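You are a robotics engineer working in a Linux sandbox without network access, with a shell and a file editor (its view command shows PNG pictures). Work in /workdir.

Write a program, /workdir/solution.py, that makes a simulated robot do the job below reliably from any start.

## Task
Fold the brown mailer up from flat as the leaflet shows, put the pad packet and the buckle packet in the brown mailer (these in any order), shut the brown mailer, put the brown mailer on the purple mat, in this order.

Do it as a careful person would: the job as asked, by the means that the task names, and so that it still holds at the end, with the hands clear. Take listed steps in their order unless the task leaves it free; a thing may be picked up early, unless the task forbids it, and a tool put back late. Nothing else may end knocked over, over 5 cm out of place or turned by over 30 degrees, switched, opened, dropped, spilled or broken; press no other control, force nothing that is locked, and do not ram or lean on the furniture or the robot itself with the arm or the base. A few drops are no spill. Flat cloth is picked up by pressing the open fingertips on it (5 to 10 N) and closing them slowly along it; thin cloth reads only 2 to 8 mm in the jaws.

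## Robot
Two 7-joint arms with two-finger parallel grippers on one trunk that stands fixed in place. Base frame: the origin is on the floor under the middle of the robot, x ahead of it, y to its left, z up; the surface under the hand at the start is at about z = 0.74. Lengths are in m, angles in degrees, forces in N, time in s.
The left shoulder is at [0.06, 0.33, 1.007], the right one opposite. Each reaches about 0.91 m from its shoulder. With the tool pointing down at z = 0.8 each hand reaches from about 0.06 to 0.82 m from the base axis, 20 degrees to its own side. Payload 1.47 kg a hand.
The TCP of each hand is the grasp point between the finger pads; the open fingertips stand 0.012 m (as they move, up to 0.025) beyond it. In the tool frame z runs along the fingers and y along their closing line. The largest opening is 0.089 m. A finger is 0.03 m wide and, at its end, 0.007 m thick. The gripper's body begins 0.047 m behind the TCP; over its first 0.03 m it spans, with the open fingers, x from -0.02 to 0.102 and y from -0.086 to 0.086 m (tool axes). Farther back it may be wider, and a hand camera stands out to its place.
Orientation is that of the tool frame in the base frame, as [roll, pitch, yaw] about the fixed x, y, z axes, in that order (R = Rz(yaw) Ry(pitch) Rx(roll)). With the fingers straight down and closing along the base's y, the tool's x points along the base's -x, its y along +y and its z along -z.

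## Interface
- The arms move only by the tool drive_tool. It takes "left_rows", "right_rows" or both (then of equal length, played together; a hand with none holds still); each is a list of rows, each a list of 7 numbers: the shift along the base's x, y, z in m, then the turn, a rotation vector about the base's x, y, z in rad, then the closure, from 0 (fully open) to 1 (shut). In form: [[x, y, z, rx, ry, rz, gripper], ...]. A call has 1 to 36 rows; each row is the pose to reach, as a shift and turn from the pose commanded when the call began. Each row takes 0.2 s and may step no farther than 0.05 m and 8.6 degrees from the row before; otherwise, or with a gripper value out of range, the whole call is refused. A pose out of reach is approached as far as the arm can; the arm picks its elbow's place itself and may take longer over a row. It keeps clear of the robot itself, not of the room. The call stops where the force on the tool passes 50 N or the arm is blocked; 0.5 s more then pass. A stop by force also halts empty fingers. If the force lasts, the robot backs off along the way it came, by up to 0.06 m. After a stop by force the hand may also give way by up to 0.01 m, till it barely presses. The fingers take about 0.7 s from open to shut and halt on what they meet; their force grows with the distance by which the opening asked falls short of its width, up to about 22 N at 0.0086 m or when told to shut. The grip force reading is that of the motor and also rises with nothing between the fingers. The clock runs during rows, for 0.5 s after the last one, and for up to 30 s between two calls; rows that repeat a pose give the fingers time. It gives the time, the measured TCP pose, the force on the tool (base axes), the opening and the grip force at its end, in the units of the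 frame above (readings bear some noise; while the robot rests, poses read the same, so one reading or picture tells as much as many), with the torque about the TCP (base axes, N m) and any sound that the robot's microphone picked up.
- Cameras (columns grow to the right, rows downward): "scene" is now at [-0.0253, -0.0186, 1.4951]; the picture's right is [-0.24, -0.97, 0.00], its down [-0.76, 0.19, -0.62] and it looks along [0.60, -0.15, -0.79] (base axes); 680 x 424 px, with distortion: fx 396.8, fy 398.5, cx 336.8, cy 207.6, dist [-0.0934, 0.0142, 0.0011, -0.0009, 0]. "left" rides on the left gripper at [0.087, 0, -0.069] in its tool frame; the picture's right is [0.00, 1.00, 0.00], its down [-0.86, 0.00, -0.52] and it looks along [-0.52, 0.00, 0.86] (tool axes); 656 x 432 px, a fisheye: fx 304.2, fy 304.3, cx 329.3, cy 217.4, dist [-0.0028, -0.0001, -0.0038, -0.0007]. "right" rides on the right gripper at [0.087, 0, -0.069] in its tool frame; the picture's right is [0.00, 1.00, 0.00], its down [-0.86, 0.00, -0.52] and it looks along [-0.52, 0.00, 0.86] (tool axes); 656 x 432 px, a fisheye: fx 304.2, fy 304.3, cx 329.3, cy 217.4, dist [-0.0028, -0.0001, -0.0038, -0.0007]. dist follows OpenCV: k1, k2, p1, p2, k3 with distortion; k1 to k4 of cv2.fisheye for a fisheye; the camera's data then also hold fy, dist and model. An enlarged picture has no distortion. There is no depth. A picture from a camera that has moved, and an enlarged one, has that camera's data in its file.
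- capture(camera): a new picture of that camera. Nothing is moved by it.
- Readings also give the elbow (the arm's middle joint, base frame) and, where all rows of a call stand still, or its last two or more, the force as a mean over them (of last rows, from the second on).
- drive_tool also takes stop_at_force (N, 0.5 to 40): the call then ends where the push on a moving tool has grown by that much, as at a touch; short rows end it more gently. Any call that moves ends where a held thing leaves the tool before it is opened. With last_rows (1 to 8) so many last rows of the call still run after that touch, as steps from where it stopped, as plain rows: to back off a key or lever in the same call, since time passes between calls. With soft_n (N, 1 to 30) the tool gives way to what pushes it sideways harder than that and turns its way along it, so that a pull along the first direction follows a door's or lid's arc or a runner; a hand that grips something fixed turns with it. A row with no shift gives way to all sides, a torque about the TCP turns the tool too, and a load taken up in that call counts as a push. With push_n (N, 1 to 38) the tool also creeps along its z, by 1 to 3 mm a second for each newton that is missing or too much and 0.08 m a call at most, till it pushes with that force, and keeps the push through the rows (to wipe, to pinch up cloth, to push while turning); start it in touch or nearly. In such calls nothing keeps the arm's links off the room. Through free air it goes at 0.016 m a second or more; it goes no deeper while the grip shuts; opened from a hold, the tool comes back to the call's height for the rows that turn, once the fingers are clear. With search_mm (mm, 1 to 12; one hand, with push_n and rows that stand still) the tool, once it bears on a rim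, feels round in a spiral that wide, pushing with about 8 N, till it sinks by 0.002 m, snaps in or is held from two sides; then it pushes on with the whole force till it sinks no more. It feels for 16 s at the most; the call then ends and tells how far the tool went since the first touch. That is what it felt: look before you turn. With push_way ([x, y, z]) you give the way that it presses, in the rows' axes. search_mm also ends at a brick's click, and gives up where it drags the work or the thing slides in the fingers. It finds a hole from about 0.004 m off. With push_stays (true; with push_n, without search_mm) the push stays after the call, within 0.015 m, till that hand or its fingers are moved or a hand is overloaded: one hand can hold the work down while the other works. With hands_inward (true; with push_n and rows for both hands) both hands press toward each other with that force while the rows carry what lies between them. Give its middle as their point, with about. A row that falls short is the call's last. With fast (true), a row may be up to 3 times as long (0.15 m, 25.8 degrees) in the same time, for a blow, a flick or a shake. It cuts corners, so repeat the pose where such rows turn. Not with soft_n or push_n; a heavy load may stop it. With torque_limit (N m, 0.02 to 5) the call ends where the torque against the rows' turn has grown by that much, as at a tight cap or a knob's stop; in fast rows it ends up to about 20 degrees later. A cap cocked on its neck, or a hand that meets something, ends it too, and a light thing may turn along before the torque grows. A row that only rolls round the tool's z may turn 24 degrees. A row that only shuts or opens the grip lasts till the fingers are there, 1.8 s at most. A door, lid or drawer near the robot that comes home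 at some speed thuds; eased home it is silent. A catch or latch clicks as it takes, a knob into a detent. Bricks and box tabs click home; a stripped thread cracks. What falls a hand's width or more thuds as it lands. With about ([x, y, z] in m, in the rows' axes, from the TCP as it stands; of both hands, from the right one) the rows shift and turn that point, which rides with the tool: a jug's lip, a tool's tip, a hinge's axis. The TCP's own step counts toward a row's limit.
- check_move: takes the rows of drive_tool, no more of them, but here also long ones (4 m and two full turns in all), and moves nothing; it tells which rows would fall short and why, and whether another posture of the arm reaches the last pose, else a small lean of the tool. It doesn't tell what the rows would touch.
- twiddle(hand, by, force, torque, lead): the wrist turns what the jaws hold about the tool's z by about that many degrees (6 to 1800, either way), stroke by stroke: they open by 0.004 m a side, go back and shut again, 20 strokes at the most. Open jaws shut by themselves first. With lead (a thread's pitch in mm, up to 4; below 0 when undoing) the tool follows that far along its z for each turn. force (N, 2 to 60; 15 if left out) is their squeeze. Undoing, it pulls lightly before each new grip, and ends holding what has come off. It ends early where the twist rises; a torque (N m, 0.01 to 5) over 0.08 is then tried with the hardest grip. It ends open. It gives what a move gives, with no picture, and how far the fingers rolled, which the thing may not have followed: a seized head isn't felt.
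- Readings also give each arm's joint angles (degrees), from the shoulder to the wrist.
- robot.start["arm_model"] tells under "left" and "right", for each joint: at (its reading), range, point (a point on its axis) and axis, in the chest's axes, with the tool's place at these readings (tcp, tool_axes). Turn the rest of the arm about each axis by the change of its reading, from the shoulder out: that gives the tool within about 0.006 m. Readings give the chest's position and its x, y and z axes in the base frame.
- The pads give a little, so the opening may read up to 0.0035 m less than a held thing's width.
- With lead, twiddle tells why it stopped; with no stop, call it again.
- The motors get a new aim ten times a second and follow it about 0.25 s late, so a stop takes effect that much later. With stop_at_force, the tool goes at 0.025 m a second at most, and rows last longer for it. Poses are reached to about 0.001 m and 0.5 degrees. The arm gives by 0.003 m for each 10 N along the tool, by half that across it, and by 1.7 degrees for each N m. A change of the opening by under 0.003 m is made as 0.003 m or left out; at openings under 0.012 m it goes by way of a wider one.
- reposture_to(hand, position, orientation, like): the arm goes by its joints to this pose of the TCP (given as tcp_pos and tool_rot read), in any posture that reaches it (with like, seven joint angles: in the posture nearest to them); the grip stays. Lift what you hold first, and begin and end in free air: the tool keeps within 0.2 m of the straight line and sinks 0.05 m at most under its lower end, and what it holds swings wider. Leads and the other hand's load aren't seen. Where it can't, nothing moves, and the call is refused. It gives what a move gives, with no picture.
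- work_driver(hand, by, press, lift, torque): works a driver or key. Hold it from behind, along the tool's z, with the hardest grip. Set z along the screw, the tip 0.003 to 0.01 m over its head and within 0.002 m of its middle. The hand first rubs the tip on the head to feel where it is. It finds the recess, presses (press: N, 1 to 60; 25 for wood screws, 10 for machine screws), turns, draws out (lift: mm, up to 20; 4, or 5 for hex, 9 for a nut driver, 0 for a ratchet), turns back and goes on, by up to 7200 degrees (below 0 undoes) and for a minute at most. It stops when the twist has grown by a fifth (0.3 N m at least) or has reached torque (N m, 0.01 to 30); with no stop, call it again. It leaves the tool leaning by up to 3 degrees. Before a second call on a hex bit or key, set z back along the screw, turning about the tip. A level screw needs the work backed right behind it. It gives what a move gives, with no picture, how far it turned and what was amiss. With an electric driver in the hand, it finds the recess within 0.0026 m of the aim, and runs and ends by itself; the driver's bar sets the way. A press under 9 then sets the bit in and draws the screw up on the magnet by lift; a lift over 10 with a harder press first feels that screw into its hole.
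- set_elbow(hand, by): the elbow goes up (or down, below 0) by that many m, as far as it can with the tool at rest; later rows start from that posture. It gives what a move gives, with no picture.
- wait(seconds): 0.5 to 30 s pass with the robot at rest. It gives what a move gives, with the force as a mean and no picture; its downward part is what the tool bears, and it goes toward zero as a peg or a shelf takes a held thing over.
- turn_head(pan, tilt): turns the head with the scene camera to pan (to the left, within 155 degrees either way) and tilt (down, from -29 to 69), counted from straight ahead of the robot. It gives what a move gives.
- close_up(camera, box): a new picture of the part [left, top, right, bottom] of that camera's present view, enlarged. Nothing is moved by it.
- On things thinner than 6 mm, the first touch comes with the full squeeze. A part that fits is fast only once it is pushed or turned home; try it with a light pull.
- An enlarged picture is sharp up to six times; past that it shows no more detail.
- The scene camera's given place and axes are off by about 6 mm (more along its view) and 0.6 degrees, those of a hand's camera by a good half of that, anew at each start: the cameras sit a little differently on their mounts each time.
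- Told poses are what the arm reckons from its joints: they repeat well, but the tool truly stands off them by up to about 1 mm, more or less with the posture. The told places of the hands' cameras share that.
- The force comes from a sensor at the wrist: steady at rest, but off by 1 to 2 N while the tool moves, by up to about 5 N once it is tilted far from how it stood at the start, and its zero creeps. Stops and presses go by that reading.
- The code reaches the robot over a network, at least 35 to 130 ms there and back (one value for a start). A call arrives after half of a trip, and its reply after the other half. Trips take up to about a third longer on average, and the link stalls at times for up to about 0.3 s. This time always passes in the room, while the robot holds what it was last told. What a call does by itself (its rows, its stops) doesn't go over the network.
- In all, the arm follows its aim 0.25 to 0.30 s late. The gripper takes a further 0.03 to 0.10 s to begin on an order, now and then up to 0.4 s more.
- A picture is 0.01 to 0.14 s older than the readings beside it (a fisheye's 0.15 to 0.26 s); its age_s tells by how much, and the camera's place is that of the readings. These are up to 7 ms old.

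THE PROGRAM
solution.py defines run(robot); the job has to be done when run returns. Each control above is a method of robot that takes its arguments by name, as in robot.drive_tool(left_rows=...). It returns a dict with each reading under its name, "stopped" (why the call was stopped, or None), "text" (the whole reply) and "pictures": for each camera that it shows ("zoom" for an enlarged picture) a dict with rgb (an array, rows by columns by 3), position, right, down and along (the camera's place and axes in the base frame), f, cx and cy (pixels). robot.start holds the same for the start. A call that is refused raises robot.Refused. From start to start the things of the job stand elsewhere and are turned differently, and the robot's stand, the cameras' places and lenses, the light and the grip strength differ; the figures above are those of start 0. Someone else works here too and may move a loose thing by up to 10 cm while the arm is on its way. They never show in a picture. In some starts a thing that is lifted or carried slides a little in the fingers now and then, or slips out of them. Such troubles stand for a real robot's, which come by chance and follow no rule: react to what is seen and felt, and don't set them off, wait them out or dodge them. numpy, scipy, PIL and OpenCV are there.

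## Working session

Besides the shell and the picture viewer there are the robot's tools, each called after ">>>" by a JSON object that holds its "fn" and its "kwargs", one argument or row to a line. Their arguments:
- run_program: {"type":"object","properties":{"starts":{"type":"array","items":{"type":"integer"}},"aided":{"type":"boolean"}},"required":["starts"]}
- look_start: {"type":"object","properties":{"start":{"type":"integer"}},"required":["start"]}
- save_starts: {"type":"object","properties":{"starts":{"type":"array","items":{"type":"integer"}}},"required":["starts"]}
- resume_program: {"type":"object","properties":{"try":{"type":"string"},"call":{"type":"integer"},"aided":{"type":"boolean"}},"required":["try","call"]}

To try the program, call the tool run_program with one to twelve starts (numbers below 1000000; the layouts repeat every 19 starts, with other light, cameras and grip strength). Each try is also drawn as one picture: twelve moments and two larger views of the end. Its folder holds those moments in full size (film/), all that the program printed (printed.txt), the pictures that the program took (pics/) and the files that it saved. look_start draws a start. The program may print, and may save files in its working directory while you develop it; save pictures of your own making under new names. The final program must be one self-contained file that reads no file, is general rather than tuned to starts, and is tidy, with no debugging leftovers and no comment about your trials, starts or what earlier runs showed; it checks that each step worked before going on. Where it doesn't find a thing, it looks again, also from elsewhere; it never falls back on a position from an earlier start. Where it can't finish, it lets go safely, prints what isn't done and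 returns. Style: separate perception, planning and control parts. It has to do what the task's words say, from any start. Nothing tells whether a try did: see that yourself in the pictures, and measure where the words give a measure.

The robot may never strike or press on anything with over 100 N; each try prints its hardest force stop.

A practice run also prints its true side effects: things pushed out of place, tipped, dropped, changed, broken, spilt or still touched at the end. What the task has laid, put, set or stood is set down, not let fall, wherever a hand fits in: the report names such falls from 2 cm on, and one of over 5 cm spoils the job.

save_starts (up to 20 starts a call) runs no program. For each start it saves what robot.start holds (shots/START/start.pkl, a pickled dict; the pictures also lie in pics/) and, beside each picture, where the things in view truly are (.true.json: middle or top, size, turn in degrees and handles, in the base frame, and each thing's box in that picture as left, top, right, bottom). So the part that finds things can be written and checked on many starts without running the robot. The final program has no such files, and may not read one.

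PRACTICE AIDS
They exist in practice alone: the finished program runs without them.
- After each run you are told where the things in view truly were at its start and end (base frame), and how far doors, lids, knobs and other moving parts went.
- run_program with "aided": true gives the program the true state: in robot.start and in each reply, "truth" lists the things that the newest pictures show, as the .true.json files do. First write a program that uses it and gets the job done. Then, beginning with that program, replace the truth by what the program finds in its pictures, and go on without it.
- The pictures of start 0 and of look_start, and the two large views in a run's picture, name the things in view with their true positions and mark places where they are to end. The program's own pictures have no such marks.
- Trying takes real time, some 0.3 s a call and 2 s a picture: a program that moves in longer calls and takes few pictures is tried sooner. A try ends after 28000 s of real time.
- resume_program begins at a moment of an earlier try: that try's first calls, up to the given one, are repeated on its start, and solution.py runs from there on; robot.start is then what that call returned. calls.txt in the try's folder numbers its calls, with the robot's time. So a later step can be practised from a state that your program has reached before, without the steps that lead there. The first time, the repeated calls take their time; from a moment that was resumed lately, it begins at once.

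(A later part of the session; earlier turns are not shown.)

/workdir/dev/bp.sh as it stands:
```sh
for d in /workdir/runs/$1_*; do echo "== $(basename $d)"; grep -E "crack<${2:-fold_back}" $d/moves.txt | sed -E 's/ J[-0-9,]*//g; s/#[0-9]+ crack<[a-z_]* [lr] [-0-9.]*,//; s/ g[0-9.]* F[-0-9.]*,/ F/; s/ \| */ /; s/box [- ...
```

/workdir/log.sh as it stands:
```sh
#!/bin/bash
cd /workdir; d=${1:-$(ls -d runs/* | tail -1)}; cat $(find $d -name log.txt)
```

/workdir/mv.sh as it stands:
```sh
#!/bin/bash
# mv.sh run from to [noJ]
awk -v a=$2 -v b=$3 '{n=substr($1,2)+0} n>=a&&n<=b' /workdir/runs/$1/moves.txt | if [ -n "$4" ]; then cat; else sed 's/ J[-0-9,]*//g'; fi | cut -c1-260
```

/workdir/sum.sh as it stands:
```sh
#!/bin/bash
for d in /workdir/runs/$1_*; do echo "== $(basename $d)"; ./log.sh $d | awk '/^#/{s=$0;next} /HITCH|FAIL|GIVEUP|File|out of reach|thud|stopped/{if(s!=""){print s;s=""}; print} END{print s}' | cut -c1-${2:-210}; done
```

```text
truly, at the start (base frame, m): brown mailer middle [0.533, -0.028, 0.741], turned -179.0 degrees; pad packet middle [0.62, 0.221, 0.748], turned -102.0 degrees; brown mailer inside top [0.533, -0.032, 0.743], turned -179.0 degrees; buckle packet middle [0.448, 0.176, 0.748], turned -33.0 degrees; purple mat top [0.52, -0.4, 0.742], turned -90.0 degrees; brown mailer right lid wing middle [0.439, -0.189, 0.741], turned to 0.0 degrees (shut 90.0, open 0.0); brown mailer right back ear middle [0.427, -0.109, 0.741], turned to 0.0 degrees (shut 90.0, open 0.0); brown mailer front wall middle [0.531, 0.052, 0.741], turned to 0.0 degrees (shut 90.0, open 0.0); brown mailer right front ear middle [0.423, 0.048, 0.741], turned to -0.0 degrees (shut 90.0, open 0.0); brown mailer tuck flap middle [0.539, -0.261, 0.741], turned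 to -0.0 degrees (shut 90.0, open 0.0); brown mailer lid middle [0.537, -0.186, 0.741], turned to -0.0 degrees (shut 90.0, open 0.0); brown mailer back wall middle [0.535, -0.108, 0.741], turned to -0.0 degrees (shut 90.0, open 0.0); brown mailer left front ear middle [0.638, 0.053, 0.741], turned to -0.0 degrees (shut 90.0, open 0.0); brown mailer right wall top middle [0.384, -0.032, 0.741], turned to -0.0 degrees (shut 90.0, open 0.0); brown mailer right outer wall middle [0.416, -0.031, 0.741], turned to -0.0 degrees (shut 90.0, open 0.0); brown mailer right inner wall middle [0.353, -0.033, 0.741], turned to -0.0 degrees (shut 90.0, open 0.0)
truly, at the end (base frame, m): brown mailer middle [0.52, -0.4, 0.743], turned -90.0 degrees; pad packet middle [0.523, -0.375, 0.753], turned 180.0 degrees; brown mailer front wall middle [0.469, -0.4, 0.772], turned to 89.3 degrees (shut 90.0, open 0.0); brown mailer tuck flap middle [0.472, -0.4, 0.771], turned to 88.3 degrees (shut 90.0, open 0.0); brown mailer lid middle [0.521, -0.4, 0.798], turned to 91.2 degrees (shut 90.0, open 0.0); brown mailer right wall top middle [0.52, -0.485, 0.8], turned to 92.4 degrees (shut 90.0, open 0.0); brown mailer right front ear middle [0.491, -0.485, 0.771], turned to 89.5 degrees (shut 90.0, open 0.0); brown mailer right lid wing middle [0.521, -0.478, 0.778], turned to 88.9 degrees (shut 90.0, open 0.0); brown mailer left wall top middle [0.52, -0.315, 0.8], turned to 92.5 degrees (shut 90.0, open 0.0); brown mailer right inner wall middle [0.52, -0.482, 0.773], turned to 86.9 degrees (shut 90.0, open 0.0); brown mailer right outer wall middle [0.52, -0.489, 0.772], turned to 89.5 degrees (shut 90.0, open 0.0); brown mailer left front ear middle [0.491, -0.315, 0.771], turned to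 89.6 degrees (shut 90.0, open 0.0); brown mailer left lid wing middle [0.521, -0.323, 0.778], turned to 88.9 degrees (shut 90.0, open 0.0); brown mailer left inner wall middle [0.52, -0.319, 0.773], turned to 86.8 degrees (shut 90.0, open 0.0); brown mailer left outer wall middle [0.52, -0.312, 0.772], turned to 89.5 degrees (shut 90.0, open 0.0); brown mailer back wall middle [0.571, -0.4, 0.772], turned to 91.1 degrees (shut 90.0, open 0.0)
truly, parts that move: brown mailer right lid wing turns from 90 (shut) to 0 (open) degrees: 0 at the start, -10.5 to 152.5 on the way, 88.9 at the end; brown mailer right back ear turns from 90 (shut) to 0 (open) degrees: 0 at the start, -56.8 to 154.5 on the way, 89.5 at the end; brown mailer front wall turns from 90 (shut) to 0 (open) degrees: 0 at the start, 0 to 154.4 on the way, 89.3 at the end; brown mailer right front ear turns from 90 (shut) to 0 (open) degrees: -0 at the start, -56.6 to 159.1 on the way, 89.5 at the end; brown mailer tuck flap turns from 90 (shut) to 0 (open) degrees: -0 at the start, -0.3 to 125.3 on the way, 88.3 at the end; brown mailer lid turns from 90 (shut) to 0 (open) degrees: -0 at the start, -6.2 to 91.3 on the way, 91.2 at the end; brown mailer back wall turns from 90 (shut) to 0 (open) degrees: -0 at the start, -0 to 156.8 on the way, 91.1 at the end; brown mailer left front ear turns from 90 (shut) to 0 (open) degrees: -0 at the start, -56.6 to 161.2 on the way, 89.6 at the end

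start 73: the program ran to its end; ended at 835 s after 412 calls; force stops 0; side effects: none; picture: runs/070_start73/film.png
truly, at the start (base frame, m): brown mailer middle [0.539, 0.054, 0.741], turned -46.0 degrees; pad packet middle [0.469, 0.433, 0.748], turned -47.0 degrees; brown mailer inside top [0.542, 0.057, 0.743], turned -46.0 degrees; buckle packet middle [0.477, 0.309, 0.748], turned -40.0 degrees; purple mat top [0.57, -0.3, 0.742], turned -90.0 degrees; brown mailer front wall middle [0.481, -0.001, 0.741], turned to 0.0 degrees (shut 90.0, open 0.0); brown mailer right front ear middle [0.557, -0.078, 0.741], turned to -0.0 degrees (shut 90.0, open 0.0); brown mailer left front ear middle [0.408, 0.077, 0.741], turned to -0.0 degrees (shut 90.0, open 0.0); brown mailer right outer wall middle [0.62, -0.03, 0.741], turned to -0.0 degrees (shut 90.0, open 0.0); brown mailer left inner wall middle [0.414, 0.183, 0.741], turned to -0.0 degrees (shut 90.0, open 0.0); brown mailer right wall top middle [0.642, -0.053, 0.741], turned to -0.0 degrees (shut 90.0, open 0.0); brown mailer left wall top middle [0.436, 0.161, 0.741], turned to -0.0 degrees (shut 90.0, open 0.0); brown mailer right inner wall middle [0.664, -0.076, 0.741], turned to -0.0 degrees (shut 90.0, open 0.0); brown mailer left outer wall middle [0.458, 0.138, 0.741], turned to -0.0 degrees (shut 90.0, open 0.0); brown mailer left back ear middle [0.521, 0.186, 0.741], turned to 0.0 degrees (shut 90.0, open 0.0); brown mailer back wall middle [0.597, 0.109, 0.741], turned to -0.0 degrees (shut 90.0, open 0.0)
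truly, at the end (base frame, m): brown mailer middle [0.574, -0.3, 0.743], turned -90.0 degrees; pad packet middle [0.577, -0.272, 0.753], turned -179.0 degrees; brown mailer right wall top middle [0.575, -0.385, 0.8], turned to 93.9 degrees (shut 90.0, open 0.0); brown mailer right front ear middle [0.545, -0.385, 0.771], turned to 89.4 degrees (shut 90.0, open 0.0); brown mailer front wall middle [0.522, -0.3, 0.772], turned to 89.3 degrees (shut 90.0, open 0.0); brown mailer tuck flap middle [0.525, -0.3, 0.771], turned to 88.4 degrees (shut 90.0, open 0.0); brown mailer right lid wing middle [0.576, -0.377, 0.778], turned to 89.6 degrees (shut 90.0, open 0.0); brown mailer right outer wall middle [0.575, -0.388, 0.772], turned to 89.5 degrees (shut 90.0, open 0.0); brown mailer right inner wall middle [0.575, -0.381, 0.772], turned to 85.3 degrees (shut 90.0, open 0.0); brown mailer lid middle [0.575, -0.3, 0.798], turned to 91.2 degrees (shut 90.0, open 0.0); brown mailer left wall top middle [0.574, -0.214, 0.8], turned to 92.8 degrees (shut 90.0, open 0.0); brown mailer left front ear middle [0.544, -0.215, 0.771], turned to 89.6 degrees (shut 90.0, open 0.0); brown mailer left lid wing middle [0.575, -0.222, 0.778], turned to 88.9 degrees (shut 90.0, open 0.0); brown mailer back wall middle [0.625, -0.299, 0.772], turned to 91.1 degrees (shut 90.0, open 0.0); brown mailer left inner wall middle [0.574, -0.218, 0.772], turned to 86.5 degrees (shut 90.0, open 0.0); brown mailer left outer wall middle [0.574, -0.211, 0.772], turned to 89.5 degrees (shut 90.0, open 0.0)
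truly, parts that move: brown mailer front wall turns from 90 (shut) to 0 (open) degrees: 0 at the start, -0.1 to 156.7 on the way, 89.3 at the end; brown mailer right front ear turns from 90 (shut) to 0 (open) degrees: -0 at the start, -64.2 to 160.9 on the way, 89.4 at the end; brown mailer left front ear turns from 90 (shut) to 0 (open) degrees: -0 at the start, -64.2 to 160.7 on the way, 89.6 at the end; brown mailer right outer wall turns from 90 (shut) to 0 (open) degrees: -0 at the start, -0 to 90.4 on the way, 89.5 at the end; brown mailer left inner wall turns from 90 (shut) to 0 (open) degrees: -0 at the start, -0 to 109.4 on the way, 86.5 at the end; brown mailer right wall top turns from 90 (shut) to 0 (open) degrees: -0 at the start, -0 to 94.7 on the way, 93.9 at the end; brown mailer left wall top turns from 90 (shut) to 0 (open) degrees: -0 at the start, -0.6 to 94.6 on the way, 92.8 at the end; brown mailer right inner wall turns from 90 (shut) to 0 (open) degrees: -0 at the start, -0 to 109.6 on the way, 85.3 at the end

start 74: the program ran to its end; ended at 788 s after 412 calls; force stops 0; side effects: none; picture: runs/070_start74/film.png
truly, at the start (base frame, m): brown mailer middle [0.422, 0.023, 0.741], turned -113.0 degrees; pad packet middle [0.326, 0.305, 0.748], turned 27.0 degrees; brown mailer inside top [0.426, 0.021, 0.743], turned -113.0 degrees; buckle packet middle [0.641, 0.149, 0.748], turned -164.0 degrees; purple mat top [0.47, -0.4, 0.742], turned -90.0 degrees; brown mailer left front ear middle [0.391, 0.152, 0.741], turned to -0.0 degrees (shut 90.0, open 0.0); brown mailer left outer wall middle [0.467, 0.131, 0.741], turned to -0.0 degrees (shut 90.0, open 0.0); brown mailer left wall top middle [0.48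, 0.16, 0.741], turned to -0.0 degrees (shut 90.0, open 0.0); brown mailer right back ear middle [0.453, -0.106, 0.741], turned to 0.0 degrees (shut 90.0, open 0.0); brown mailer left inner wall middle [0.492, 0.189, 0.741], turned to -0.0 degrees (shut 90.0, open 0.0); brown mailer right wall top middle [0.364, -0.114, 0.741], turned to -0.0 degrees (shut 90.0, open 0.0); brown mailer right outer wall middle [0.376, -0.085, 0.741], turned to -0.0 degrees (shut 90.0, open 0.0); brown mailer right lid wing middle [0.53, -0.129, 0.741], turned to 0.0 degrees (shut 90.0, open 0.0); brown mailer right inner wall middle [0.352, -0.143, 0.741], turned to -0.0 degrees (shut 90.0, open 0.0); brown mailer left back ear middle [0.536, 0.091, 0.741], turned to 0.0 degrees (shut 90.0, open 0.0); brown mailer front wall middle [0.348, 0.054, 0.741], turned to 0.0 degrees (shut 90.0, open 0.0)
truly, at the end (base frame, m): brown mailer middle [0.47, -0.399, 0.743], turned -90.0 degrees; pad packet middle [0.474, -0.372, 0.753], turned 180.0 degrees; brown mailer lid middle [0.471, -0.399, 0.798], turned to 91.2 degrees (shut 90.0, open 0.0); brown mailer right wall top middle [0.471, -0.484, 0.8], turned to 92.4 degrees (shut 90.0, open 0.0); brown mailer front wall middle [0.418, -0.4, 0.772], turned to 89.3 degrees (shut 90.0, open 0.0); brown mailer tuck flap middle [0.421, -0.4, 0.771], turned to 88.4 degrees (shut 90.0, open 0.0); brown mailer right front ear middle [0.442, -0.485, 0.771], turned to 89.4 degrees (shut 90.0, open 0.0); brown mailer right lid wing middle [0.472, -0.477, 0.778], turned to 88.9 degrees (shut 90.0, open 0.0); brown mailer left wall top middle [0.47, -0.314, 0.8], turned to 92.8 degrees (shut 90.0, open 0.0); brown mailer right inner wall middle [0.471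, -0.481, 0.773], turned to 86.9 degrees (shut 90.0, open 0.0); brown mailer right outer wall middle [0.471, -0.488, 0.772], turned to 89.5 degrees (shut 90.0, open 0.0); brown mailer left front ear middle [0.44, -0.314, 0.771], turned to 89.6 degrees (shut 90.0, open 0.0); brown mailer left lid wing middle [0.471, -0.322, 0.778], turned to 88.9 degrees (shut 90.0, open 0.0); brown mailer left inner wall middle [0.47, -0.318, 0.772], turned to 86.5 degrees (shut 90.0, open 0.0); brown mailer left outer wall middle [0.47, -0.311, 0.772], turned to 89.5 degrees (shut 90.0, open 0.0); brown mailer back wall middle [0.521, -0.399, 0.772], turned to 91.2 degrees (shut 90.0, open 0.0)
truly, parts that move: brown mailer left front ear turns from 90 (shut) to 0 (open) degrees: -0 at the start, -58.9 to 160.7 on the way, 89.6 at the end; brown mailer left outer wall turns from 90 (shut) to 0 (open) degrees: -0 at the start, -0.2 to 90.4 on the way, 89.5 at the end; brown mailer left wall top turns from 90 (shut) to 0 (open) degrees: -0 at the start, -0.6 to 94.8 on the way, 92.8 at the end; brown mailer right back ear turns from 90 (shut) to 0 (open) degrees: 0 at the start, -52.2 to 153.8 on the way, 89.4 at the end; brown mailer left inner wall turns from 90 (shut) to 0 (open) degrees: -0 at the start, -0 to 109.7 on the way, 86.5 at the end; brown mailer right wall top turns from 90 (shut) to 0 (open) degrees: -0 at the start, -0 to 94.2 on the way, 92.4 at the end; brown mailer right outer wall turns from 90 (shut) to 0 (open) degrees: -0 at the start, -0 to 90.4 on the way, 89.5 at the end; brown mailer right lid wing turns from 90 (shut) to 0 (open) degrees: 0 at the start, -9.9 to 153.9 on the way, 88.9 at the end

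start 64: the program ran to its end; ended at 816 s after 407 calls; force stops 0; side effects: none; picture: runs/070_start64/film.png
truly, at the start (base frame, m): brown mailer middle [0.567, -0.083, 0.741], turned -63.0 degrees; pad packet middle [0.835, 0.209, 0.748], turned -152.0 degrees; brown mailer inside top [0.571, -0.081, 0.743], turned -63.0 degrees; buckle packet middle [0.601, 0.33, 0.748], turned -140.0 degrees; purple mat top [0.62, -0.45, 0.742], turned -90.0 degrees; brown mailer left inner wall middle [0.485, 0.077, 0.741], turned to -0.0 degrees (shut 90.0, open 0.0); brown mailer front wall middle [0.496, -0.119, 0.741], turned to 0.0 degrees (shut 90.0, open 0.0); brown mailer left wall top middle [0.499, 0.049, 0.741], turned to -0.0 degrees (shut 90.0, open 0.0); brown mailer right front ear middle [0.546, -0.214, 0.741], turned to -0.0 degrees (shut 90.0, open 0.0); brown mailer left back ear middle [0.588, 0.048, 0.741], turned to 0.0 degrees (shut 90.0, open 0.0); brown mailer left outer wall middle [0.514, 0.021, 0.741], turned to -0.0 degrees (shut 90.0, open 0.0); brown mailer left front ear middle [0.448, -0.023, 0.741], turned to -0.0 degrees (shut 90.0, open 0.0); brown mailer left lid wing middle [0.664, 0.076, 0.741], turned to 0.0 degrees (shut 90.0, open 0.0); brown mailer right outer wall middle [0.62, -0.187, 0.741], turned to -0.0 degrees (shut 90.0, open 0.0); brown mailer right wall top middle [0.635, -0.215, 0.741], turned to -0.0 degrees (shut 90.0, open 0.0); brown mailer right inner wall middle [0.649, -0.243, 0.741], turned to -0.0 degrees (shut 90.0, open 0.0)
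truly, at the end (base frame, m): brown mailer middle [0.607, -0.438, 0.743], turned -89.0 degrees; pad packet middle [0.608, -0.413, 0.753], turned 0.0 degrees; brown mailer inside top [0.611, -0.438, 0.745], turned -89.0 degrees; purple mat top [0.62, -0.45, 0.742], turned -90.0 degrees; brown mailer front wall middle [0.555, -0.439, 0.772], turned to 89.3 degrees (shut 90.0, open 0.0); brown mailer tuck flap middle [0.558, -0.439, 0.772], turned to 88.4 degrees (shut 90.0, open 0.0); brown mailer lid middle [0.607, -0.438, 0.799], turned to 91.1 degrees (shut 90.0, open 0.0); brown mailer left front ear middle [0.577, -0.354, 0.771], turned to 89.6 degrees (shut 90.0, open 0.0); brown mailer left wall top middle [0.606, -0.353, 0.8], turned to 92.9 degrees (shut 90.0, open 0.0); brown mailer right front ear middle [0.578, -0.524, 0.771], turned to 89.4 degrees (shut 90.0, open 0.0); brown mailer right wall top middle [0.608, -0.524, 0.8], turned to 92.3 degrees (shut 90.0, open 0.0); brown mailer left lid wing middle [0.607, -0.362, 0.778], turned to 90.5 degrees (shut 90.0, open 0.0); brown mailer left inner wall middle [0.606, -0.357, 0.772], turned to 86.3 degrees (shut 90.0, open 0.0); brown mailer right lid wing middle [0.609, -0.515, 0.778], turned to 90.0 degrees (shut 90.0, open 0.0); brown mailer left outer wall middle [0.606, -0.35, 0.772], turned to 89.5 degrees (shut 90.0, open 0.0); brown mailer right inner wall middle [0.608, -0.52, 0.773], turned to 87.0 degrees (shut 90.0, open 0.0)
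truly, parts that move: brown mailer left inner wall turns from 90 (shut) to 0 (open) degrees: -0 at the start, -0 to 109 on the way, 86.3 at the end; brown mailer front wall turns from 90 (shut) to 0 (open) degrees: 0 at the start, -0.8 to 154.5 on the way, 89.3 at the end; brown mailer left wall top turns from 90 (shut) to 0 (open) degrees: -0 at the start, -0.6 to 94.6 on the way, 92.9 at the end; brown mailer right front ear turns from 90 (shut) to 0 (open) degrees: -0 at the start, -57.2 to 159.8 on the way, 89.4 at the end; brown mailer left back ear turns from 90 (shut) to 0 (open) degrees: 0 at the start, -47.2 to 158.4 on the way, 89.5 at the end; brown mailer left outer wall turns from 90 (shut) to 0 (open) degrees: -0 at the start, -0.2 to 90.5 on the way, 89.5 at the end; brown mailer left front ear turns from 90 (shut) to 0 (open) degrees: -0 at the start, -57.2 to 163.5 on the way, 89.6 at the end; brown mailer left lid wing turns from 90 (shut) to 0 (open) degrees: 0 at the start, -0.5 to 155.5 on the way, 90.5 at the end
```

```bash
cd /workdir && ./sum.sh 070 150
```

```text
== 070_start60
#287 t=583 real=1189 put the pad packet in
  #293 HITCH the pad packet is not where it was
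#355 t=720 real=1472 shut the lid
  #365 ['lower_lid', 'shut'] ['stopped in row 25 (left hand): the held thing left the tool; the commanded pose is now the measured one']
#397 t=803 real=1608 END
== 070_start63
#387 t=781 real=1564 END
== 070_start64
#62 t=141 real=265 fold the front wall up
  #69 ['press', 'hold_down'] ['stopped in row 2 (left hand): the held thing left the tool; the commanded pose is now the measured one']
#261 t=533 real=1111 put the buckle packet in
  #273 ['pack'] ['stopped in row 13 (left hand): the held thing left the tool; the commanded pose is now the measured one']
  #273 HITCH the load slipped from the fingers
#407 t=816 real=1622 END
== 070_start65
#103 t=203 real=391 fold the back wall up
  #126 HITCH the back wall did not come up
  #162 ['crease', 'fold_back'] ['stopped in row 31 (right hand): the force on the tool passed its limit at 56 N (the readings are from after the stop)
  #162 HITCH stopped in row 31 (right hand): the force on the tool passed its limit at 56 N (the readings are from after the stop); the commanded pose
  #172 TRACK FAIL 0.189 err 4.8,22.4,8.3
  #176 HITCH the mailer is not where it was
  #190 TRACK FAIL 0.343 err 57.1,-38.5,-180.0
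  #192 HITCH the mailer is not where it was
GIVEUP the mailer is not where it was

== 070_start67
#77 t=152 real=291 fold the back wall up
  #100 HITCH the back wall did not come up
#418 t=852 real=1678 END
== 070_start68
#90 t=172 real=341 fold the back wall up
  #119 ['crease', 'fold_back'] ['stopped in row 27 (right hand): the force on the tool passed its limit at 54 N (the readings are from after the stop)
  #119 HITCH stopped in row 27 (right hand): the force on the tool passed its limit at 54 N (the readings are from after the stop); the commanded pose
  #145 HITCH the back wall does not stand
  #162 HITCH the pad lost the flap's edge
  #188 HITCH the back wall does not stand
GIVEUP the back wall does not stand

== 070_start69
#80 t=183 real=362 fold the back wall up
  #103 HITCH the back wall did not come up
#406 t=864 real=1769 END
== 070_start70
#145 t=298 real=603 fold the right ears in
  #164 HITCH an ear does not stay folded
  #184 HITCH an ear does not stay folded
  #204 HITCH an ear does not stay folded
  #223 HITCH an ear does not stay folded
GIVEUP an ear does not stay folded

== 070_start71
#22 t=38 real=66 lay the blank out
  #28 HITCH the buckle packet is not where it was
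#99 t=199 real=394 fold the back wall up
  #116 HITCH the pad lost the flap's edge
#432 t=885 real=1826 END
== 070_start72
#145 t=302 real=606 fold the right ears in
  #158 ['crease', 'fold_ears'] ["right hand out of reach, approached as far as the arm can: row 5 (row 5: the arm would meet the robot's body; short b
  #158 HITCH a pose is out of reach
#416 t=822 real=1658 END
== 070_start73
#90 t=183 real=368 fold the back wall up
  #107 HITCH the pad lost the flap's edge
#412 t=835 real=1720 END
== 070_start74
#266 t=513 real=1070 put the buckle packet in
  #291 ['pack'] ['stopped in row 20 (left hand): the held thing left the tool; the commanded pose is now the measured one']
  #291 HITCH the load slipped from the fingers
#412 t=787 real=1572 END
```

```bash
cd /workdir && ./mv.sh 070_start68 100 146 | cut -c1-150 | grep -v "_wait_at\|lift<\|let_go"; grep "read" runs/070_start68/log.txt
```

```text
#100 repose<fold_back r 144.9,134.0,102.9 g59.6 F-0.1,-0.1,-0.3 | 
#101 crack<fold_back r 84.9,173.7,11.3 g59.6 F-0.5,0.1,-0.2 | 
#102 crack<fold_back r 86.8,165.9,3.2 g60.5 F0.0,4.1,0.7 | 
#103 crack<fold_back r 85.9,164.8,3.3 g60.5 F-0.5,5.1,-0.1 |  box 0.3,432.8,-1.1
#104 crack<fold_back r 88.3,166.7,3.5 g61.3 F0.7,7.6,0.0 |  box 0.3,430.6,-2.9
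#105 crack<fold_back r 86.5,167.2,3.8 g60.8 F0.2,6.5,-0.2 | 
#106 crack<fold_back r 87.6,164.3,28.7 g60.8 F1.4,5.4,-0.3 | back=7 lid=4
#107 crack<fold_back r 88.0,157.8,52.3 g60.5 F1.2,4.5,-0.1 | back=13 lid=9
#108 crack<fold_back r 88.3,147.0,74.4 g60.5 F1.3,4.2,0.1 | back=20 lid=13
#109 crack<fold_back r 89.1,133.5,94.6 g60.8 F0.2,5.7,1.8 | back=28
#110 crack<fold_back r 85.4,172.6,24.8 g59.6 F-0.4,-0.2,-0.2 | back=8 lid=-0
#111 raise_flap<fold_back r 85.5,167.4,8.8 g60.5 F-0.9,4.6,0.0 | 
#112 raise_flap<fold_back r 91.5,9.6,133.0 g59.9 F-0.9,2.1,1.2 | back=88 lid=9 LWg=-2
#113 fold_back r 98.0,165.4,135.8 g59.6 F-0.1,-0.1,-0.5 | back=37 lid=1
#115 fold_back l -169.8,-0.1,92.6 g69.7 F0.1,-0.1,0.0 | 
#116 press<fold_back l -169.4,0.1,12.4 g70.3 F-1.6,-1.6,9.8 | 
#117 press<fold_back l -169.5,-0.3,12.3 g71.7 F0.7,-1.3,19.4 | 
#118 press<fold_back l -169.1,-0.3,11.9 g72.5 F0.6,-1.1,25.5 | 
#119 crease<fold_back r 13.6,34.9,54.4 g0.0 F0.3,1.3,2.9 | fron=93 back=61 lid=116 tuck=-2 box -0.8,426.7,-4.0
#120 retreat<withdraw r 13.7,48.7,141.6 g24.9 F-0.2,0.3,-0.3 | back=47 lid=72
#128 repose<hold_down l -239.5,-9.7,132.8 g69.7 F0.2,0.0,0.1 | 
#130 hold_down<fold_back l -169.9,0.3,82.1 g69.7 F0.2,0.3,0.0 | 
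#131 press<hold_down l -169.6,0.7,12.1 g70.3 F-1.2,-1.5,10.6 | 
#132 press<hold_down l -169.6,0.4,11.9 g71.7 F1.6,-0.4,19.3 | 
#133 press<hold_down l -169.6,0.2,11.7 g72.8 F0.2,-0.5,25.6 | 
#134 repose<fold_back r 220.9,60.0,190.2 g24.9 F-0.2,0.0,-0.3 | 
#135 crease<fold_back r 10.1,3.6,5.4 g0.0 F-0.4,0.4,-0.2 | back=34 lid=56
#136 wait<crease  | 
#137 crease<fold_back r 188.7,99.8,154.3 g0.0 F-0.2,0.4,0.2 | 
  #90 read 92 {'fron': 89, 'LFE': -30, 'RFE': -30}
  #91 read 2 {'back': 0, 'LBE': 0, 'RBE': 0}
  #119 ['crease', 'fold_back'] ['stopped in row 27 (right hand): the force on the tool passed its limit at 54 N (the readings are from after the stop); the commanded pose is now the measured one']
  #119 HITCH stopped in row 27 (right hand): the force on the tool passed its limit at 54 N (the readings are from after the stop); the commanded pose is now the measured one
  #127 read 100 {'back': 42, 'LBE': 0, 'RBE': 0}
  #145 read 10 {'back': 34, 'LBE': 0, 'RBE': 0}
  #146 read 6 {'back': 34, 'LBE': 0, 'RBE': 0}
  #170 read 94 {'back': 42, 'LBE': 0, 'RBE': 0}
  #188 read 6 {'back': 34, 'LBE': 0, 'RBE': 0}
```

```bash
cd /workdir && ./mv.sh 070_start70 114 145 | cut -c1-150 | grep -v "_wait_at\|lift<\|let_go\|press"; grep "read" runs/070_start70/log.txt | head -5; ./mv.sh 070_start65 114 163 | cut -c1-150 | grep -v "_wait_at\|lift<\|let_go\|press"
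```

```text
#115 repose<fold_back r 145.3,133.7,103.7 g60.5 F0.0,0.1,-0.1 | 
#116 crack<fold_back r 85.4,173.5,11.6 g60.5 F-0.2,0.2,0.2 | 
#117 crack<fold_back r 85.5,165.9,4.2 g61.2 F-1.2,4.2,1.4 | 
#118 crack<fold_back r 85.2,164.4,4.3 g61.2 F-1.0,5.0,1.3 |  box -3.7,460.7,1.1
#119 crack<fold_back r 87.9,166.4,4.2 g61.6 F0.4,7.5,0.1 |  box -3.9,458.5,0.0
#120 crack<fold_back r 86.9,165.9,4.2 g61.2 F-0.3,5.9,0.5 | 
#121 crack<fold_back r 87.1,163.1,28.5 g61.2 F0.6,4.7,-0.4 | back=7 lid=6
#122 crack<fold_back r 87.8,156.1,51.9 g61.2 F-0.1,5.0,0.3 | back=13 lid=11
#123 crack<fold_back r 87.9,145.4,74.0 g61.2 F0.2,4.1,0.2 | back=20 lid=15
#124 crack<fold_back r 89.3,131.4,93.5 g61.2 F0.1,4.6,1.5 | back=28
#125 crack<fold_back r 85.1,172.0,24.1 g60.5 F-0.2,-0.2,-0.2 | back=8 lid=3
#126 raise_flap<fold_back r 84.7,166.3,9.1 g61.2 F-0.4,4.2,0.4 | back=5
#127 raise_flap<fold_back r 90.8,8.4,133.1 g60.9 F-0.9,1.6,0.8 | back=86 lid=12
#128 fold_back r 99.0,166.0,136.3 g60.5 F0.0,0.0,-0.3 | back=35 lid=3
#130 fold_back l -170.9,-0.2,92.7 g70.3 F-0.4,-1.2,-0.5 | 
#135 crease<fold_back r 8.5,10.4,28.9 g0.0 F10.8,-5.6,43.3 | fron=78 back=70 lid=140 tuck=-67 LWg=-9 RWg=-9 box -3.7,453.8,-1.1
#136 wait<crease  | back=68 lid=143 tuck=-63 LWg=-17 RWg=-17
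#137 crease<fold_back r 190.0,99.2,154.7 g0.0 F-0.4,0.0,0.1 | back=41 lid=86 LWg=-4 RWg=-2
  #105 read 94 {'fron': 90, 'LFE': -31, 'RFE': -31}
  #106 read 0 {'back': 0, 'LBE': 0, 'RBE': 0}
  #145 read 106 {'back': 41, 'LBE': 0, 'RBE': 0}
  #145 read 74 {'fron': 78}
  #164 read 94 {'back': 33}
#114 crack<fold_back r 84.8,174.1,11.8 g60.1 F-0.6,0.2,-0.1 | 
#115 crack<fold_back r 85.0,166.7,3.3 g60.8 F-0.9,4.2,1.9 | 
#116 crack<fold_back r 85.8,164.6,3.6 g60.8 F-0.4,3.7,2.6 |  box 1.0,389.4,1.1
#117 crack<fold_back r 85.1,163.8,3.6 g60.8 F-1.2,4.1,1.8 |  box 0.6,388.2,0.0
#118 crack<fold_back r 87.3,165.3,3.5 g61.6 F0.7,7.8,0.7 |  box 0.0,385.8,-1.1
#119 crack<fold_back r 88.0,162.6,28.5 g61.2 F1.0,6.6,0.5 | back=6 lid=5
#120 crack<fold_back r 88.1,156.6,51.5 g61.2 F1.6,5.3,0.2 | back=12 lid=10
#121 crack<fold_back r 88.7,146.1,73.1 g61.2 F0.2,5.3,1.0 | back=18 lid=14
#122 crack<fold_back r 89.3,132.8,94.0 g61.2 F0.6,5.9,1.9 | back=28
#123 crack<fold_back r 85.6,172.5,23.9 g60.1 F-0.4,0.1,0.1 | back=6 lid=-1
#124 raise_flap<fold_back r 85.3,164.8,7.8 g60.1 F-0.7,-0.2,0.3 | back=3 lid=-3
#125 raise_flap<fold_back r 91.7,8.9,132.4 g60.1 F-0.8,0.0,0.0 | back=6
#126 fold_back r 97.9,165.7,136.1 g60.1 F-0.8,0.2,0.1 | 
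#127 retreat<withdraw r 117.0,171.7,224.0 g72.2 F-0.7,-0.1,0.3 | 
#135 repose<hold_down l -79.9,-18.2,133.1 g0.0 F0.7,0.3,0.4 |  tilt 5
#137 hold_down<fold_back l -10.6,-8.0,82.9 g0.0 F0.4,0.6,0.7 |  tilt 5
#143 repose<fold_back r 145.6,133.5,103.6 g72.2 F-0.2,-0.2,0.0 | 
#144 crack<fold_back r 84.6,173.9,12.0 g60.1 F-0.1,0.2,0.4 | 
#145 crack<fold_back r 85.2,166.4,3.6 g60.8 F-0.4,3.0,2.6 | back=4
#146 crack<fold_back r 85.5,164.5,3.7 g61.2 F-1.0,4.5,1.7 | lid=-1 box 0.8,384.9,-2.2
#147 crack<fold_back r 85.1,163.6,3.6 g61.2 F-0.7,4.8,2.3 | 
#148 crack<fold_back r 85.4,163.2,3.4 g60.8 F-1.1,4.6,2.2 | 
#149 crack<fold_back r 86.2,159.8,27.7 g60.8 F-0.2,4.2,0.6 | back=11 lid=1
#150 crack<fold_back r 87.1,152.5,50.6 g60.8 F-0.4,4.2,0.9 | back=18 lid=5
#151 crack<fold_back r 88.1,141.8,71.2 g60.8 F0.0,3.9,1.0 | back=25 lid=9
#152 crack<fold_back r 88.8,127.1,90.3 g60.8 F-1.1,4.3,1.3 | back=33 lid=12
#153 crack<fold_back r 85.6,172.2,24.8 g60.1 F-0.5,-0.1,0.7 | back=11 lid=0
#154 raise_flap<fold_back r 85.3,164.8,8.2 g60.1 F-0.4,0.3,0.5 | back=6
#155 raise_flap<fold_back r 91.8,10.2,133.6 g61.2 F-0.7,4.5,0.6 | back=88 lid=9 LWg=-5 box 0.2,383.2,-4.0
#156 fold_back r 98.7,165.4,135.8 g60.1 F-0.8,0.0,0.0 | back=36 lid=1
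#158 fold_back l -170.1,0.1,92.8 g69.4 F1.0,0.3,0.5 | 
#162 crease<fold_back r 8.9,25.5,41.1 g0.0 F1.5,-0.5,6.7 | fron=98 back=33 lid=139 tuck=-7 LWg=-8 RWg=-8 box -4.0,362.8,-9.8
#163 retreat<withdraw r 10.0,39.5,126.6 g25.0 F-0.2,0.1,0.1 | back=41 lid=80 LWg=-1 RWg=-1
```

```bash
cd /workdir && cat dev/bp.sh; for r in 070_start71 070_start73 069_start62 069_start66 070_start67 070_start69 070_start60 070_start63; do echo == $r; grep -h "crack<fold_back\|raise_flap<fold_back" runs/$r/moves.txt | head -12 | sed 's/ J[-0-9,]*//; s/<fold_back r//; s/ g[0-9.]*//' | awk '{printf "%s %s %s %s %s %s %s; ", substr($2,1,1), $3,$4,$6,$7,$8,$9} END{print ""}' | cut -c28-620; done
```

```text
for d in /workdir/runs/$1_*; do echo "== $(basename $d)"; grep -E "crack<${2:-fold_back}" $d/moves.txt | sed -E 's/ J[-0-9,]*//g; s/#[0-9]+ crack<[a-z_]* [lr] [-0-9.]*,//; s/ g[0-9.]* F[-0-9.]*,/ F/; s/ \| */ /; s/box [-0-9.,]*/*/; s/back=/B/; s/lid=/L/; s/ +$//' | tr '\n' '|' | cut -c1-600; echo; done
== 070_start71
,0.5    ; c 85.8,166.6,3.8 F-0.1,5.3,1.2    ; c 85.3,165.8,4.0 F-0.1,5.5,1.3 box 1.0,432.6,-1.1  ; c 88.1,167.7,3.8 F0.4,7.7,0.8 box 1.3,430.1,-2.9  ; c 84.6,166.2,6.1 F0.4,2.5,5.1    ; c 85.3,160.9,28.5 F0.5,0.4,0.4    ; c 84.7,173.2,11.1 F-0.3,0.3,0.1    ; c 85.3,166.9,3.7 F0.0,5.3,1.5    ; c 85.4,165.5,3.7 F-0.2,6.1,1.7 box 1.2,428.7,-4.0  ; c 87.5,168.3,3.9 F1.9,8.1,0.3 box 1.0,427.0,-4.6  ; c 85.6,168.0,3.6 F0.2,5.8,1.4 back=2   ; c 86.2,164.9,28.6 F0.4,5.0,0.3 back=9 lid=5  ; 
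== 070_start73
0.0    ; c 85.1,166.8,4.2 F-0.8,4.5,2.2    ; c 86.8,167.6,3.7 F0.7,7.7,1.1 box -45.0,431.8,0.0  ; c 84.3,166.9,6.4 F-0.1,3.3,3.8    ; c 84.8,165.8,5.9 F0.1,3.7,4.8    ; c 85.3,158.7,26.7 F0.4,0.4,0.2    ; c 84.2,173.9,11.2 F0.3,0.1,0.1    ; c 84.4,166.8,4.2 F-0.2,4.8,1.4    ; c 84.8,165.4,4.0 F-0.6,3.5,3.0 box -45.5,429.3,-1.1  ; c 87.2,167.2,3.8 F1.1,7.5,0.3 box -46.5,427.1,-2.4  ; c 85.3,166.7,4.2 F0.2,6.5,0.4 back=2   ; c 86.4,163.6,28.0 F0.2,5.0,0.1 back=8 lid=5  ; 
== 069_start62
3,0.0    ; c 86.1,167.3,3.3 F-0.6,4.2,1.1    ; c 85.6,165.3,3.4 F-0.6,4.6,0.5 box 0.0,465.3,-1.1  ; c 88.1,167.2,3.5 F1.1,7.3,0.2 box 0.0,463.1,-2.9  ; c 85.3,166.5,5.5 F-0.7,2.3,4.0    ; c 85.2,160.8,27.1 F0.7,-0.2,0.0    ; c 84.9,173.4,11.4 F-0.4,-0.2,0.1    ; c 86.0,168.1,3.1 F-0.1,5.4,0.8    ; c 86.2,166.7,3.5 F0.0,5.5,0.0 back=2 box 1.0,462.5,-4.0 ; c 85.2,167.4,3.5 F-0.3,5.2,0.9    ; c 85.6,167.2,3.5 F-0.1,4.6,1.0    ; c 86.5,163.6,27.9 F0.4,3.7,0.2 back=10 lid=3  ; 
== 069_start66
,-0.1    ; c 85.8,166.2,4.0 F-0.9,3.3,1.9    ; c 86.3,165.0,3.9 F-1.3,4.5,1.2    ; c 86.1,164.6,3.9 F-0.8,4.7,1.2 box 1.3,393.4,1.1  ; c 87.0,163.8,3.9 F0.7,3.4,2.3    ; c 87.3,161.3,28.9 F0.8,4.2,0.0 back=8 lid=4  ; c 87.7,154.6,51.1 F0.4,4.9,-0.1 back=14 lid=9  ; c 87.7,140.3,71.4 F-0.1,0.0,-0.2 back=2 lid=0  ; c 84.7,172.8,11.5 F0.1,-0.1,0.0    ; c 84.5,165.8,3.9 F-0.3,3.7,2.7    ; c 85.0,163.7,3.8 F0.0,2.6,2.6 box 2.0,391.3,-0.5  ; c 84.8,163.0,3.7 F-0.5,3.1,2.1    ; 
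== 070_start67
2,-0.3    ; c 84.9,166.3,3.7 F-0.6,4.4,1.4    ; c 87.4,167.9,3.6 F1.0,7.6,0.8 box -0.5,431.8,-2.4  ; c 84.5,167.9,5.4 F0.3,3.5,4.3    ; c 86.1,167.5,3.6 F0.0,6.1,0.5 box -1.0,431.0,-3.4  ; c 86.6,164.8,28.2 F0.7,5.6,0.0 back=6 lid=5  ; c 86.9,158.5,51.5 F1.8,4.8,0.1 back=12 lid=10  ; c 87.4,147.6,74.4 F0.8,5.2,0.5 back=19 lid=14  ; c 88.1,134.1,95.1 F0.4,5.4,1.7 back=28   ; c 84.9,172.4,23.4 F0.1,-0.3,-0.4 back=6 lid=-1  ; r 84.4,164.9,7.3 F-0.2,0.1,0.2 back=2 lid=-3  ; r 90.9,8.4,132.4 F0.2,0.0,-0.2 back=6   ; 
== 070_start69
2,0.4    ; c 85.3,166.8,4.3 F-0.8,3.2,3.1    ; c 85.1,164.7,4.6 F-1.3,4.2,3.6    ; c 87.6,165.7,4.5 F0.4,7.1,1.6 box -1.0,463.6,-2.9  ; c 86.1,166.2,4.5 F-1.0,5.8,2.1    ; c 87.2,162.9,27.7 F1.4,4.4,-0.3 back=6 lid=5 box -0.8,462.2,-4.0; c 87.6,156.2,51.5 F0.4,5.1,0.2 back=12 lid=10  ; c 87.9,145.7,73.7 F0.4,5.3,1.1 back=18 lid=14  ; c 88.7,132.3,94.0 F0.7,5.2,1.9 back=27   ; c 85.3,172.4,24.2 F-0.3,0.4,0.2 back=6 lid=-1  ; r 85.1,164.1,7.4 F-0.4,-0.4,0.2 back=2 lid=-3  ; r 91.2,9.2,133.4 F-0.2,-0.3,0.2 back=5   ; 
== 070_start60
,0.7    ; c 85.2,166.2,3.7 F-0.7,4.3,1.7    ; c 84.8,165.0,3.9 F-0.7,3.6,1.6    ; c 87.7,166.5,3.9 F1.1,6.9,0.8 box 0.3,429.4,-2.9  ; c 86.1,166.3,3.5 F0.3,6.0,0.9    ; c 86.9,163.4,28.7 F-0.3,4.9,0.4 back=7 lid=6  ; c 87.2,156.6,51.9 F0.0,4.5,0.9 back=13 lid=11  ; c 87.5,145.5,74.6 F-0.8,4.2,1.3 back=20 lid=15  ; c 88.6,131.8,93.9 F0.5,4.3,2.1 back=28 box 0.7,428.5,-4.0 ; c 85.2,171.9,25.0 F0.9,0.1,0.9 back=8 lid=3 box 0.3,429.6,-2.9; r 85.2,166.4,9.2 F-0.7,4.6,1.0 back=5   ; r 91.5,8.4,132.7 F0.0,1.3,1.3 back=86 lid=12  ; 
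== 070_start63
3,0.2 box -0.2,434.4,1.8  ; c 86.1,166.3,3.1 F-0.6,3.3,0.6    ; c 86.4,164.2,3.4 F-0.9,4.4,0.5 box -0.9,431.8,0.0  ; c 86.3,164.0,3.3 F-1.3,4.4,0.4    ; c 86.0,163.1,3.1 F-1.2,4.2,0.4 back=3   ; c 86.4,159.6,27.8 F-0.3,3.2,0.3 back=10 lid=4  ; c 86.8,152.6,50.0 F-0.3,2.6,0.2 back=16 lid=9  ; c 87.9,141.4,71.1 F0.3,2.9,0.9 back=24 lid=12  ; c 89.1,127.3,90.4 F0.2,2.4,1.7 back=33   ; c 85.1,171.8,24.8 F-0.2,-0.7,0.2 back=11 lid=0  ; r 84.9,164.6,8.1 F0.0,0.0,0.1 back=6   ; r 91.2,10.1,133.6 F-0.9,2.0,1.6 back=89 lid=9 LWg=-5 ; 
```

```bash
cd /workdir && ./mv.sh 070_start72 155 178 J | grep crease | cut -c1-150; grep -h "would meet" runs/070*/log.txt | cut -c1-220; for r in runs/070*; do grep -h "crease<fold_ears r" $r/moves.txt | head -4 | grep -o " J[-0-9,]*" | tr '\n' ' '; grep -o "'tray': [^]]*" $r/states.txt | tail -1| cut -c1-22; done; for s in 60 71; do grep -B3 -A3 "not where" runs/070_start$s/log.txt | cut -c1-100; done; ./mv.sh 070_start60 288 293 | cut -c1-150;  ./mv.sh 070_start71 22 28 | cut -c1-150
```

```text
#155 crease<fold_ears r 54.9,27.7,19.6 g0.0 F0.9,-0.2,-0.1 J-62,83,75,142,-126,44,-65 | back=79 RBE=154
#156 wait<crease  | back=78
#157 crease<fold_ears r 171.6,13.8,85.2 g0.0 F0.5,0.3,-0.6 J-92,66,73,154,-86,11,-108 | 
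#158 crease<fold_ears r 108.8,-104.7,84.6 g0.0 F0.2,-0.1,-0.6 J-91,54,97,168,-105,25,-69 | RBE=88
#175 crease<fold_ears r 54.9,27.4,20.4 g0.0 F0.9,-0.2,-0.7 J-62,83,75,142,-126,43,-64 | RBE=153
#176 wait<crease  | 
#177 crease<fold_ears r 171.0,13.5,85.4 g0.0 F0.2,0.1,-0.3 J-91,65,72,154,-83,9,-110 | 
#178 crease<fold_ears r 56.2,-24.8,20.7 g0.0 F0.6,0.7,-0.5 J-35,32,48,148,-63,-10,-99 | fron=81 RFE=159 RBE=90
  #158 ['crease', 'fold_ears'] ["right hand out of reach, approached as far as the arm can: row 5 (row 5: the arm would meet the robot's body; short by 0.01 m and 1.0 degrees)"]
 J-8,28,28,148,-24,-28,-124  J-57,33,44,139,-105,-29,-72  J-15,31,26,130,-111,-21,-49  J-24,15,18,135,-123,-35,-45 'tray': [0.0, 460.0, 0
 J-58,74,72,138,-122,33,-64  J-88,64,72,151,-72,9,-120  J-47,44,58,143,-75,2,-95  J-91,54,87,155,-59,23,-124 'tray': [0.0, 460.0, 0
 J-61,82,75,140,-125,41,-65  J-90,66,72,152,-83,10,-110  J-53,53,65,141,-92,13,-82  J-93,55,88,156,-64,23,-118 'tray': [0.0, 460.0, 0
'tray': [0.0, 460.0, 0
 J-9,28,29,148,-23,-28,-125  J-88,65,73,151,-72,11,-121  J-48,45,59,142,-78,3,-94  J-91,55,87,154,-59,24,-124 'tray': [0.0, 460.0, 0
'tray': [0.0, 460.0, 0
 J-60,78,74,138,-122,36,-68  J-89,69,74,150,-75,14,-119  J-51,51,63,141,-82,9,-93  J-90,56,87,154,-61,25,-123 'tray': [0.0, 460.0, 0
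 J-60,81,75,140,-124,40,-66  J-90,66,73,152,-79,11,-114  J-52,50,63,142,-88,10,-86  J-92,55,88,156,-63,24,-120 'tray': [0.0, 460.0, 0
 J-8,28,28,148,-24,-28,-125  J-56,33,43,138,-107,-29,-71  J-16,31,27,130,-112,-20,-48  J-25,16,20,135,-123,-35,-45 'tray': [0.0, 460.0, 0
 J-62,83,75,142,-126,44,-65  J-92,66,73,154,-86,11,-108  J-91,54,97,168,-105,25,-69  J-62,83,75,142,-126,43,-64 'tray': [0.0, 460.0, 0
 J-52,82,75,135,-124,42,-64  J-80,68,72,147,-92,12,-98  J-48,63,68,136,-94,21,-81  J-81,58,85,151,-72,25,-109 'tray': [0.0, 460.0, 0
 J-8,28,29,148,-22,-28,-126  J-58,34,45,139,-106,-28,-72  J-16,31,28,131,-111,-20,-49  J-26,15,20,135,-123,-35,-45 'tray': [0.0, 460.0, 0
  #288 track 0.044 err -0.7,0.5,-0.5
  #290 packet pad scene 0.89 err -1.0,1.1,-1.0
  #293 packet pad left 0.44 err 32.4,19.6,-16.0
  #293 HITCH the pad packet is not where it was
  #298 track 0.043 err -0.9,0.4,-0.4
  #300 packet pad scene 0.87 err -0.3,0.9,-1.0
  #303 packet pad left 0.67 err 1.2,-0.8,1.0
  #23 find 27.9,577.7,-44.5 err -1.0,1.4,-0.2
  #25 packet buckle scene 0.81 err 0.1,-0.2,-1.0
  #28 packet buckle left 0.33 err 0.5,45.6,-43.0
  #28 HITCH the buckle packet is not where it was
  #33 packet buckle scene 0.77 err -0.8,1.4,-1.0
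  #36 packet buckle left 0.82 err 2.2,0.4,-1.0
  #46 find 28.2,577.3,-44.4 err -0.8,0.9,0.0
#291 repose<pick l -320.0,479.4,95.6 g47.7 F-0.2,0.0,0.1 | 
#292 pick<pack l -319.9,478.9,40.2 g73.6 F0.0,-0.2,0.3 |  pad -360.0,450.0,-30.0 z8 t0
#26 repose<pick l -221.0,584.1,95.6 g0.0 F0.4,-0.1,0.5 | 
#27 pick l -220.4,583.4,40.2 g65.6 F0.2,0.2,0.9 |  buc -211.0,523.0,53.0 z8 t0
```

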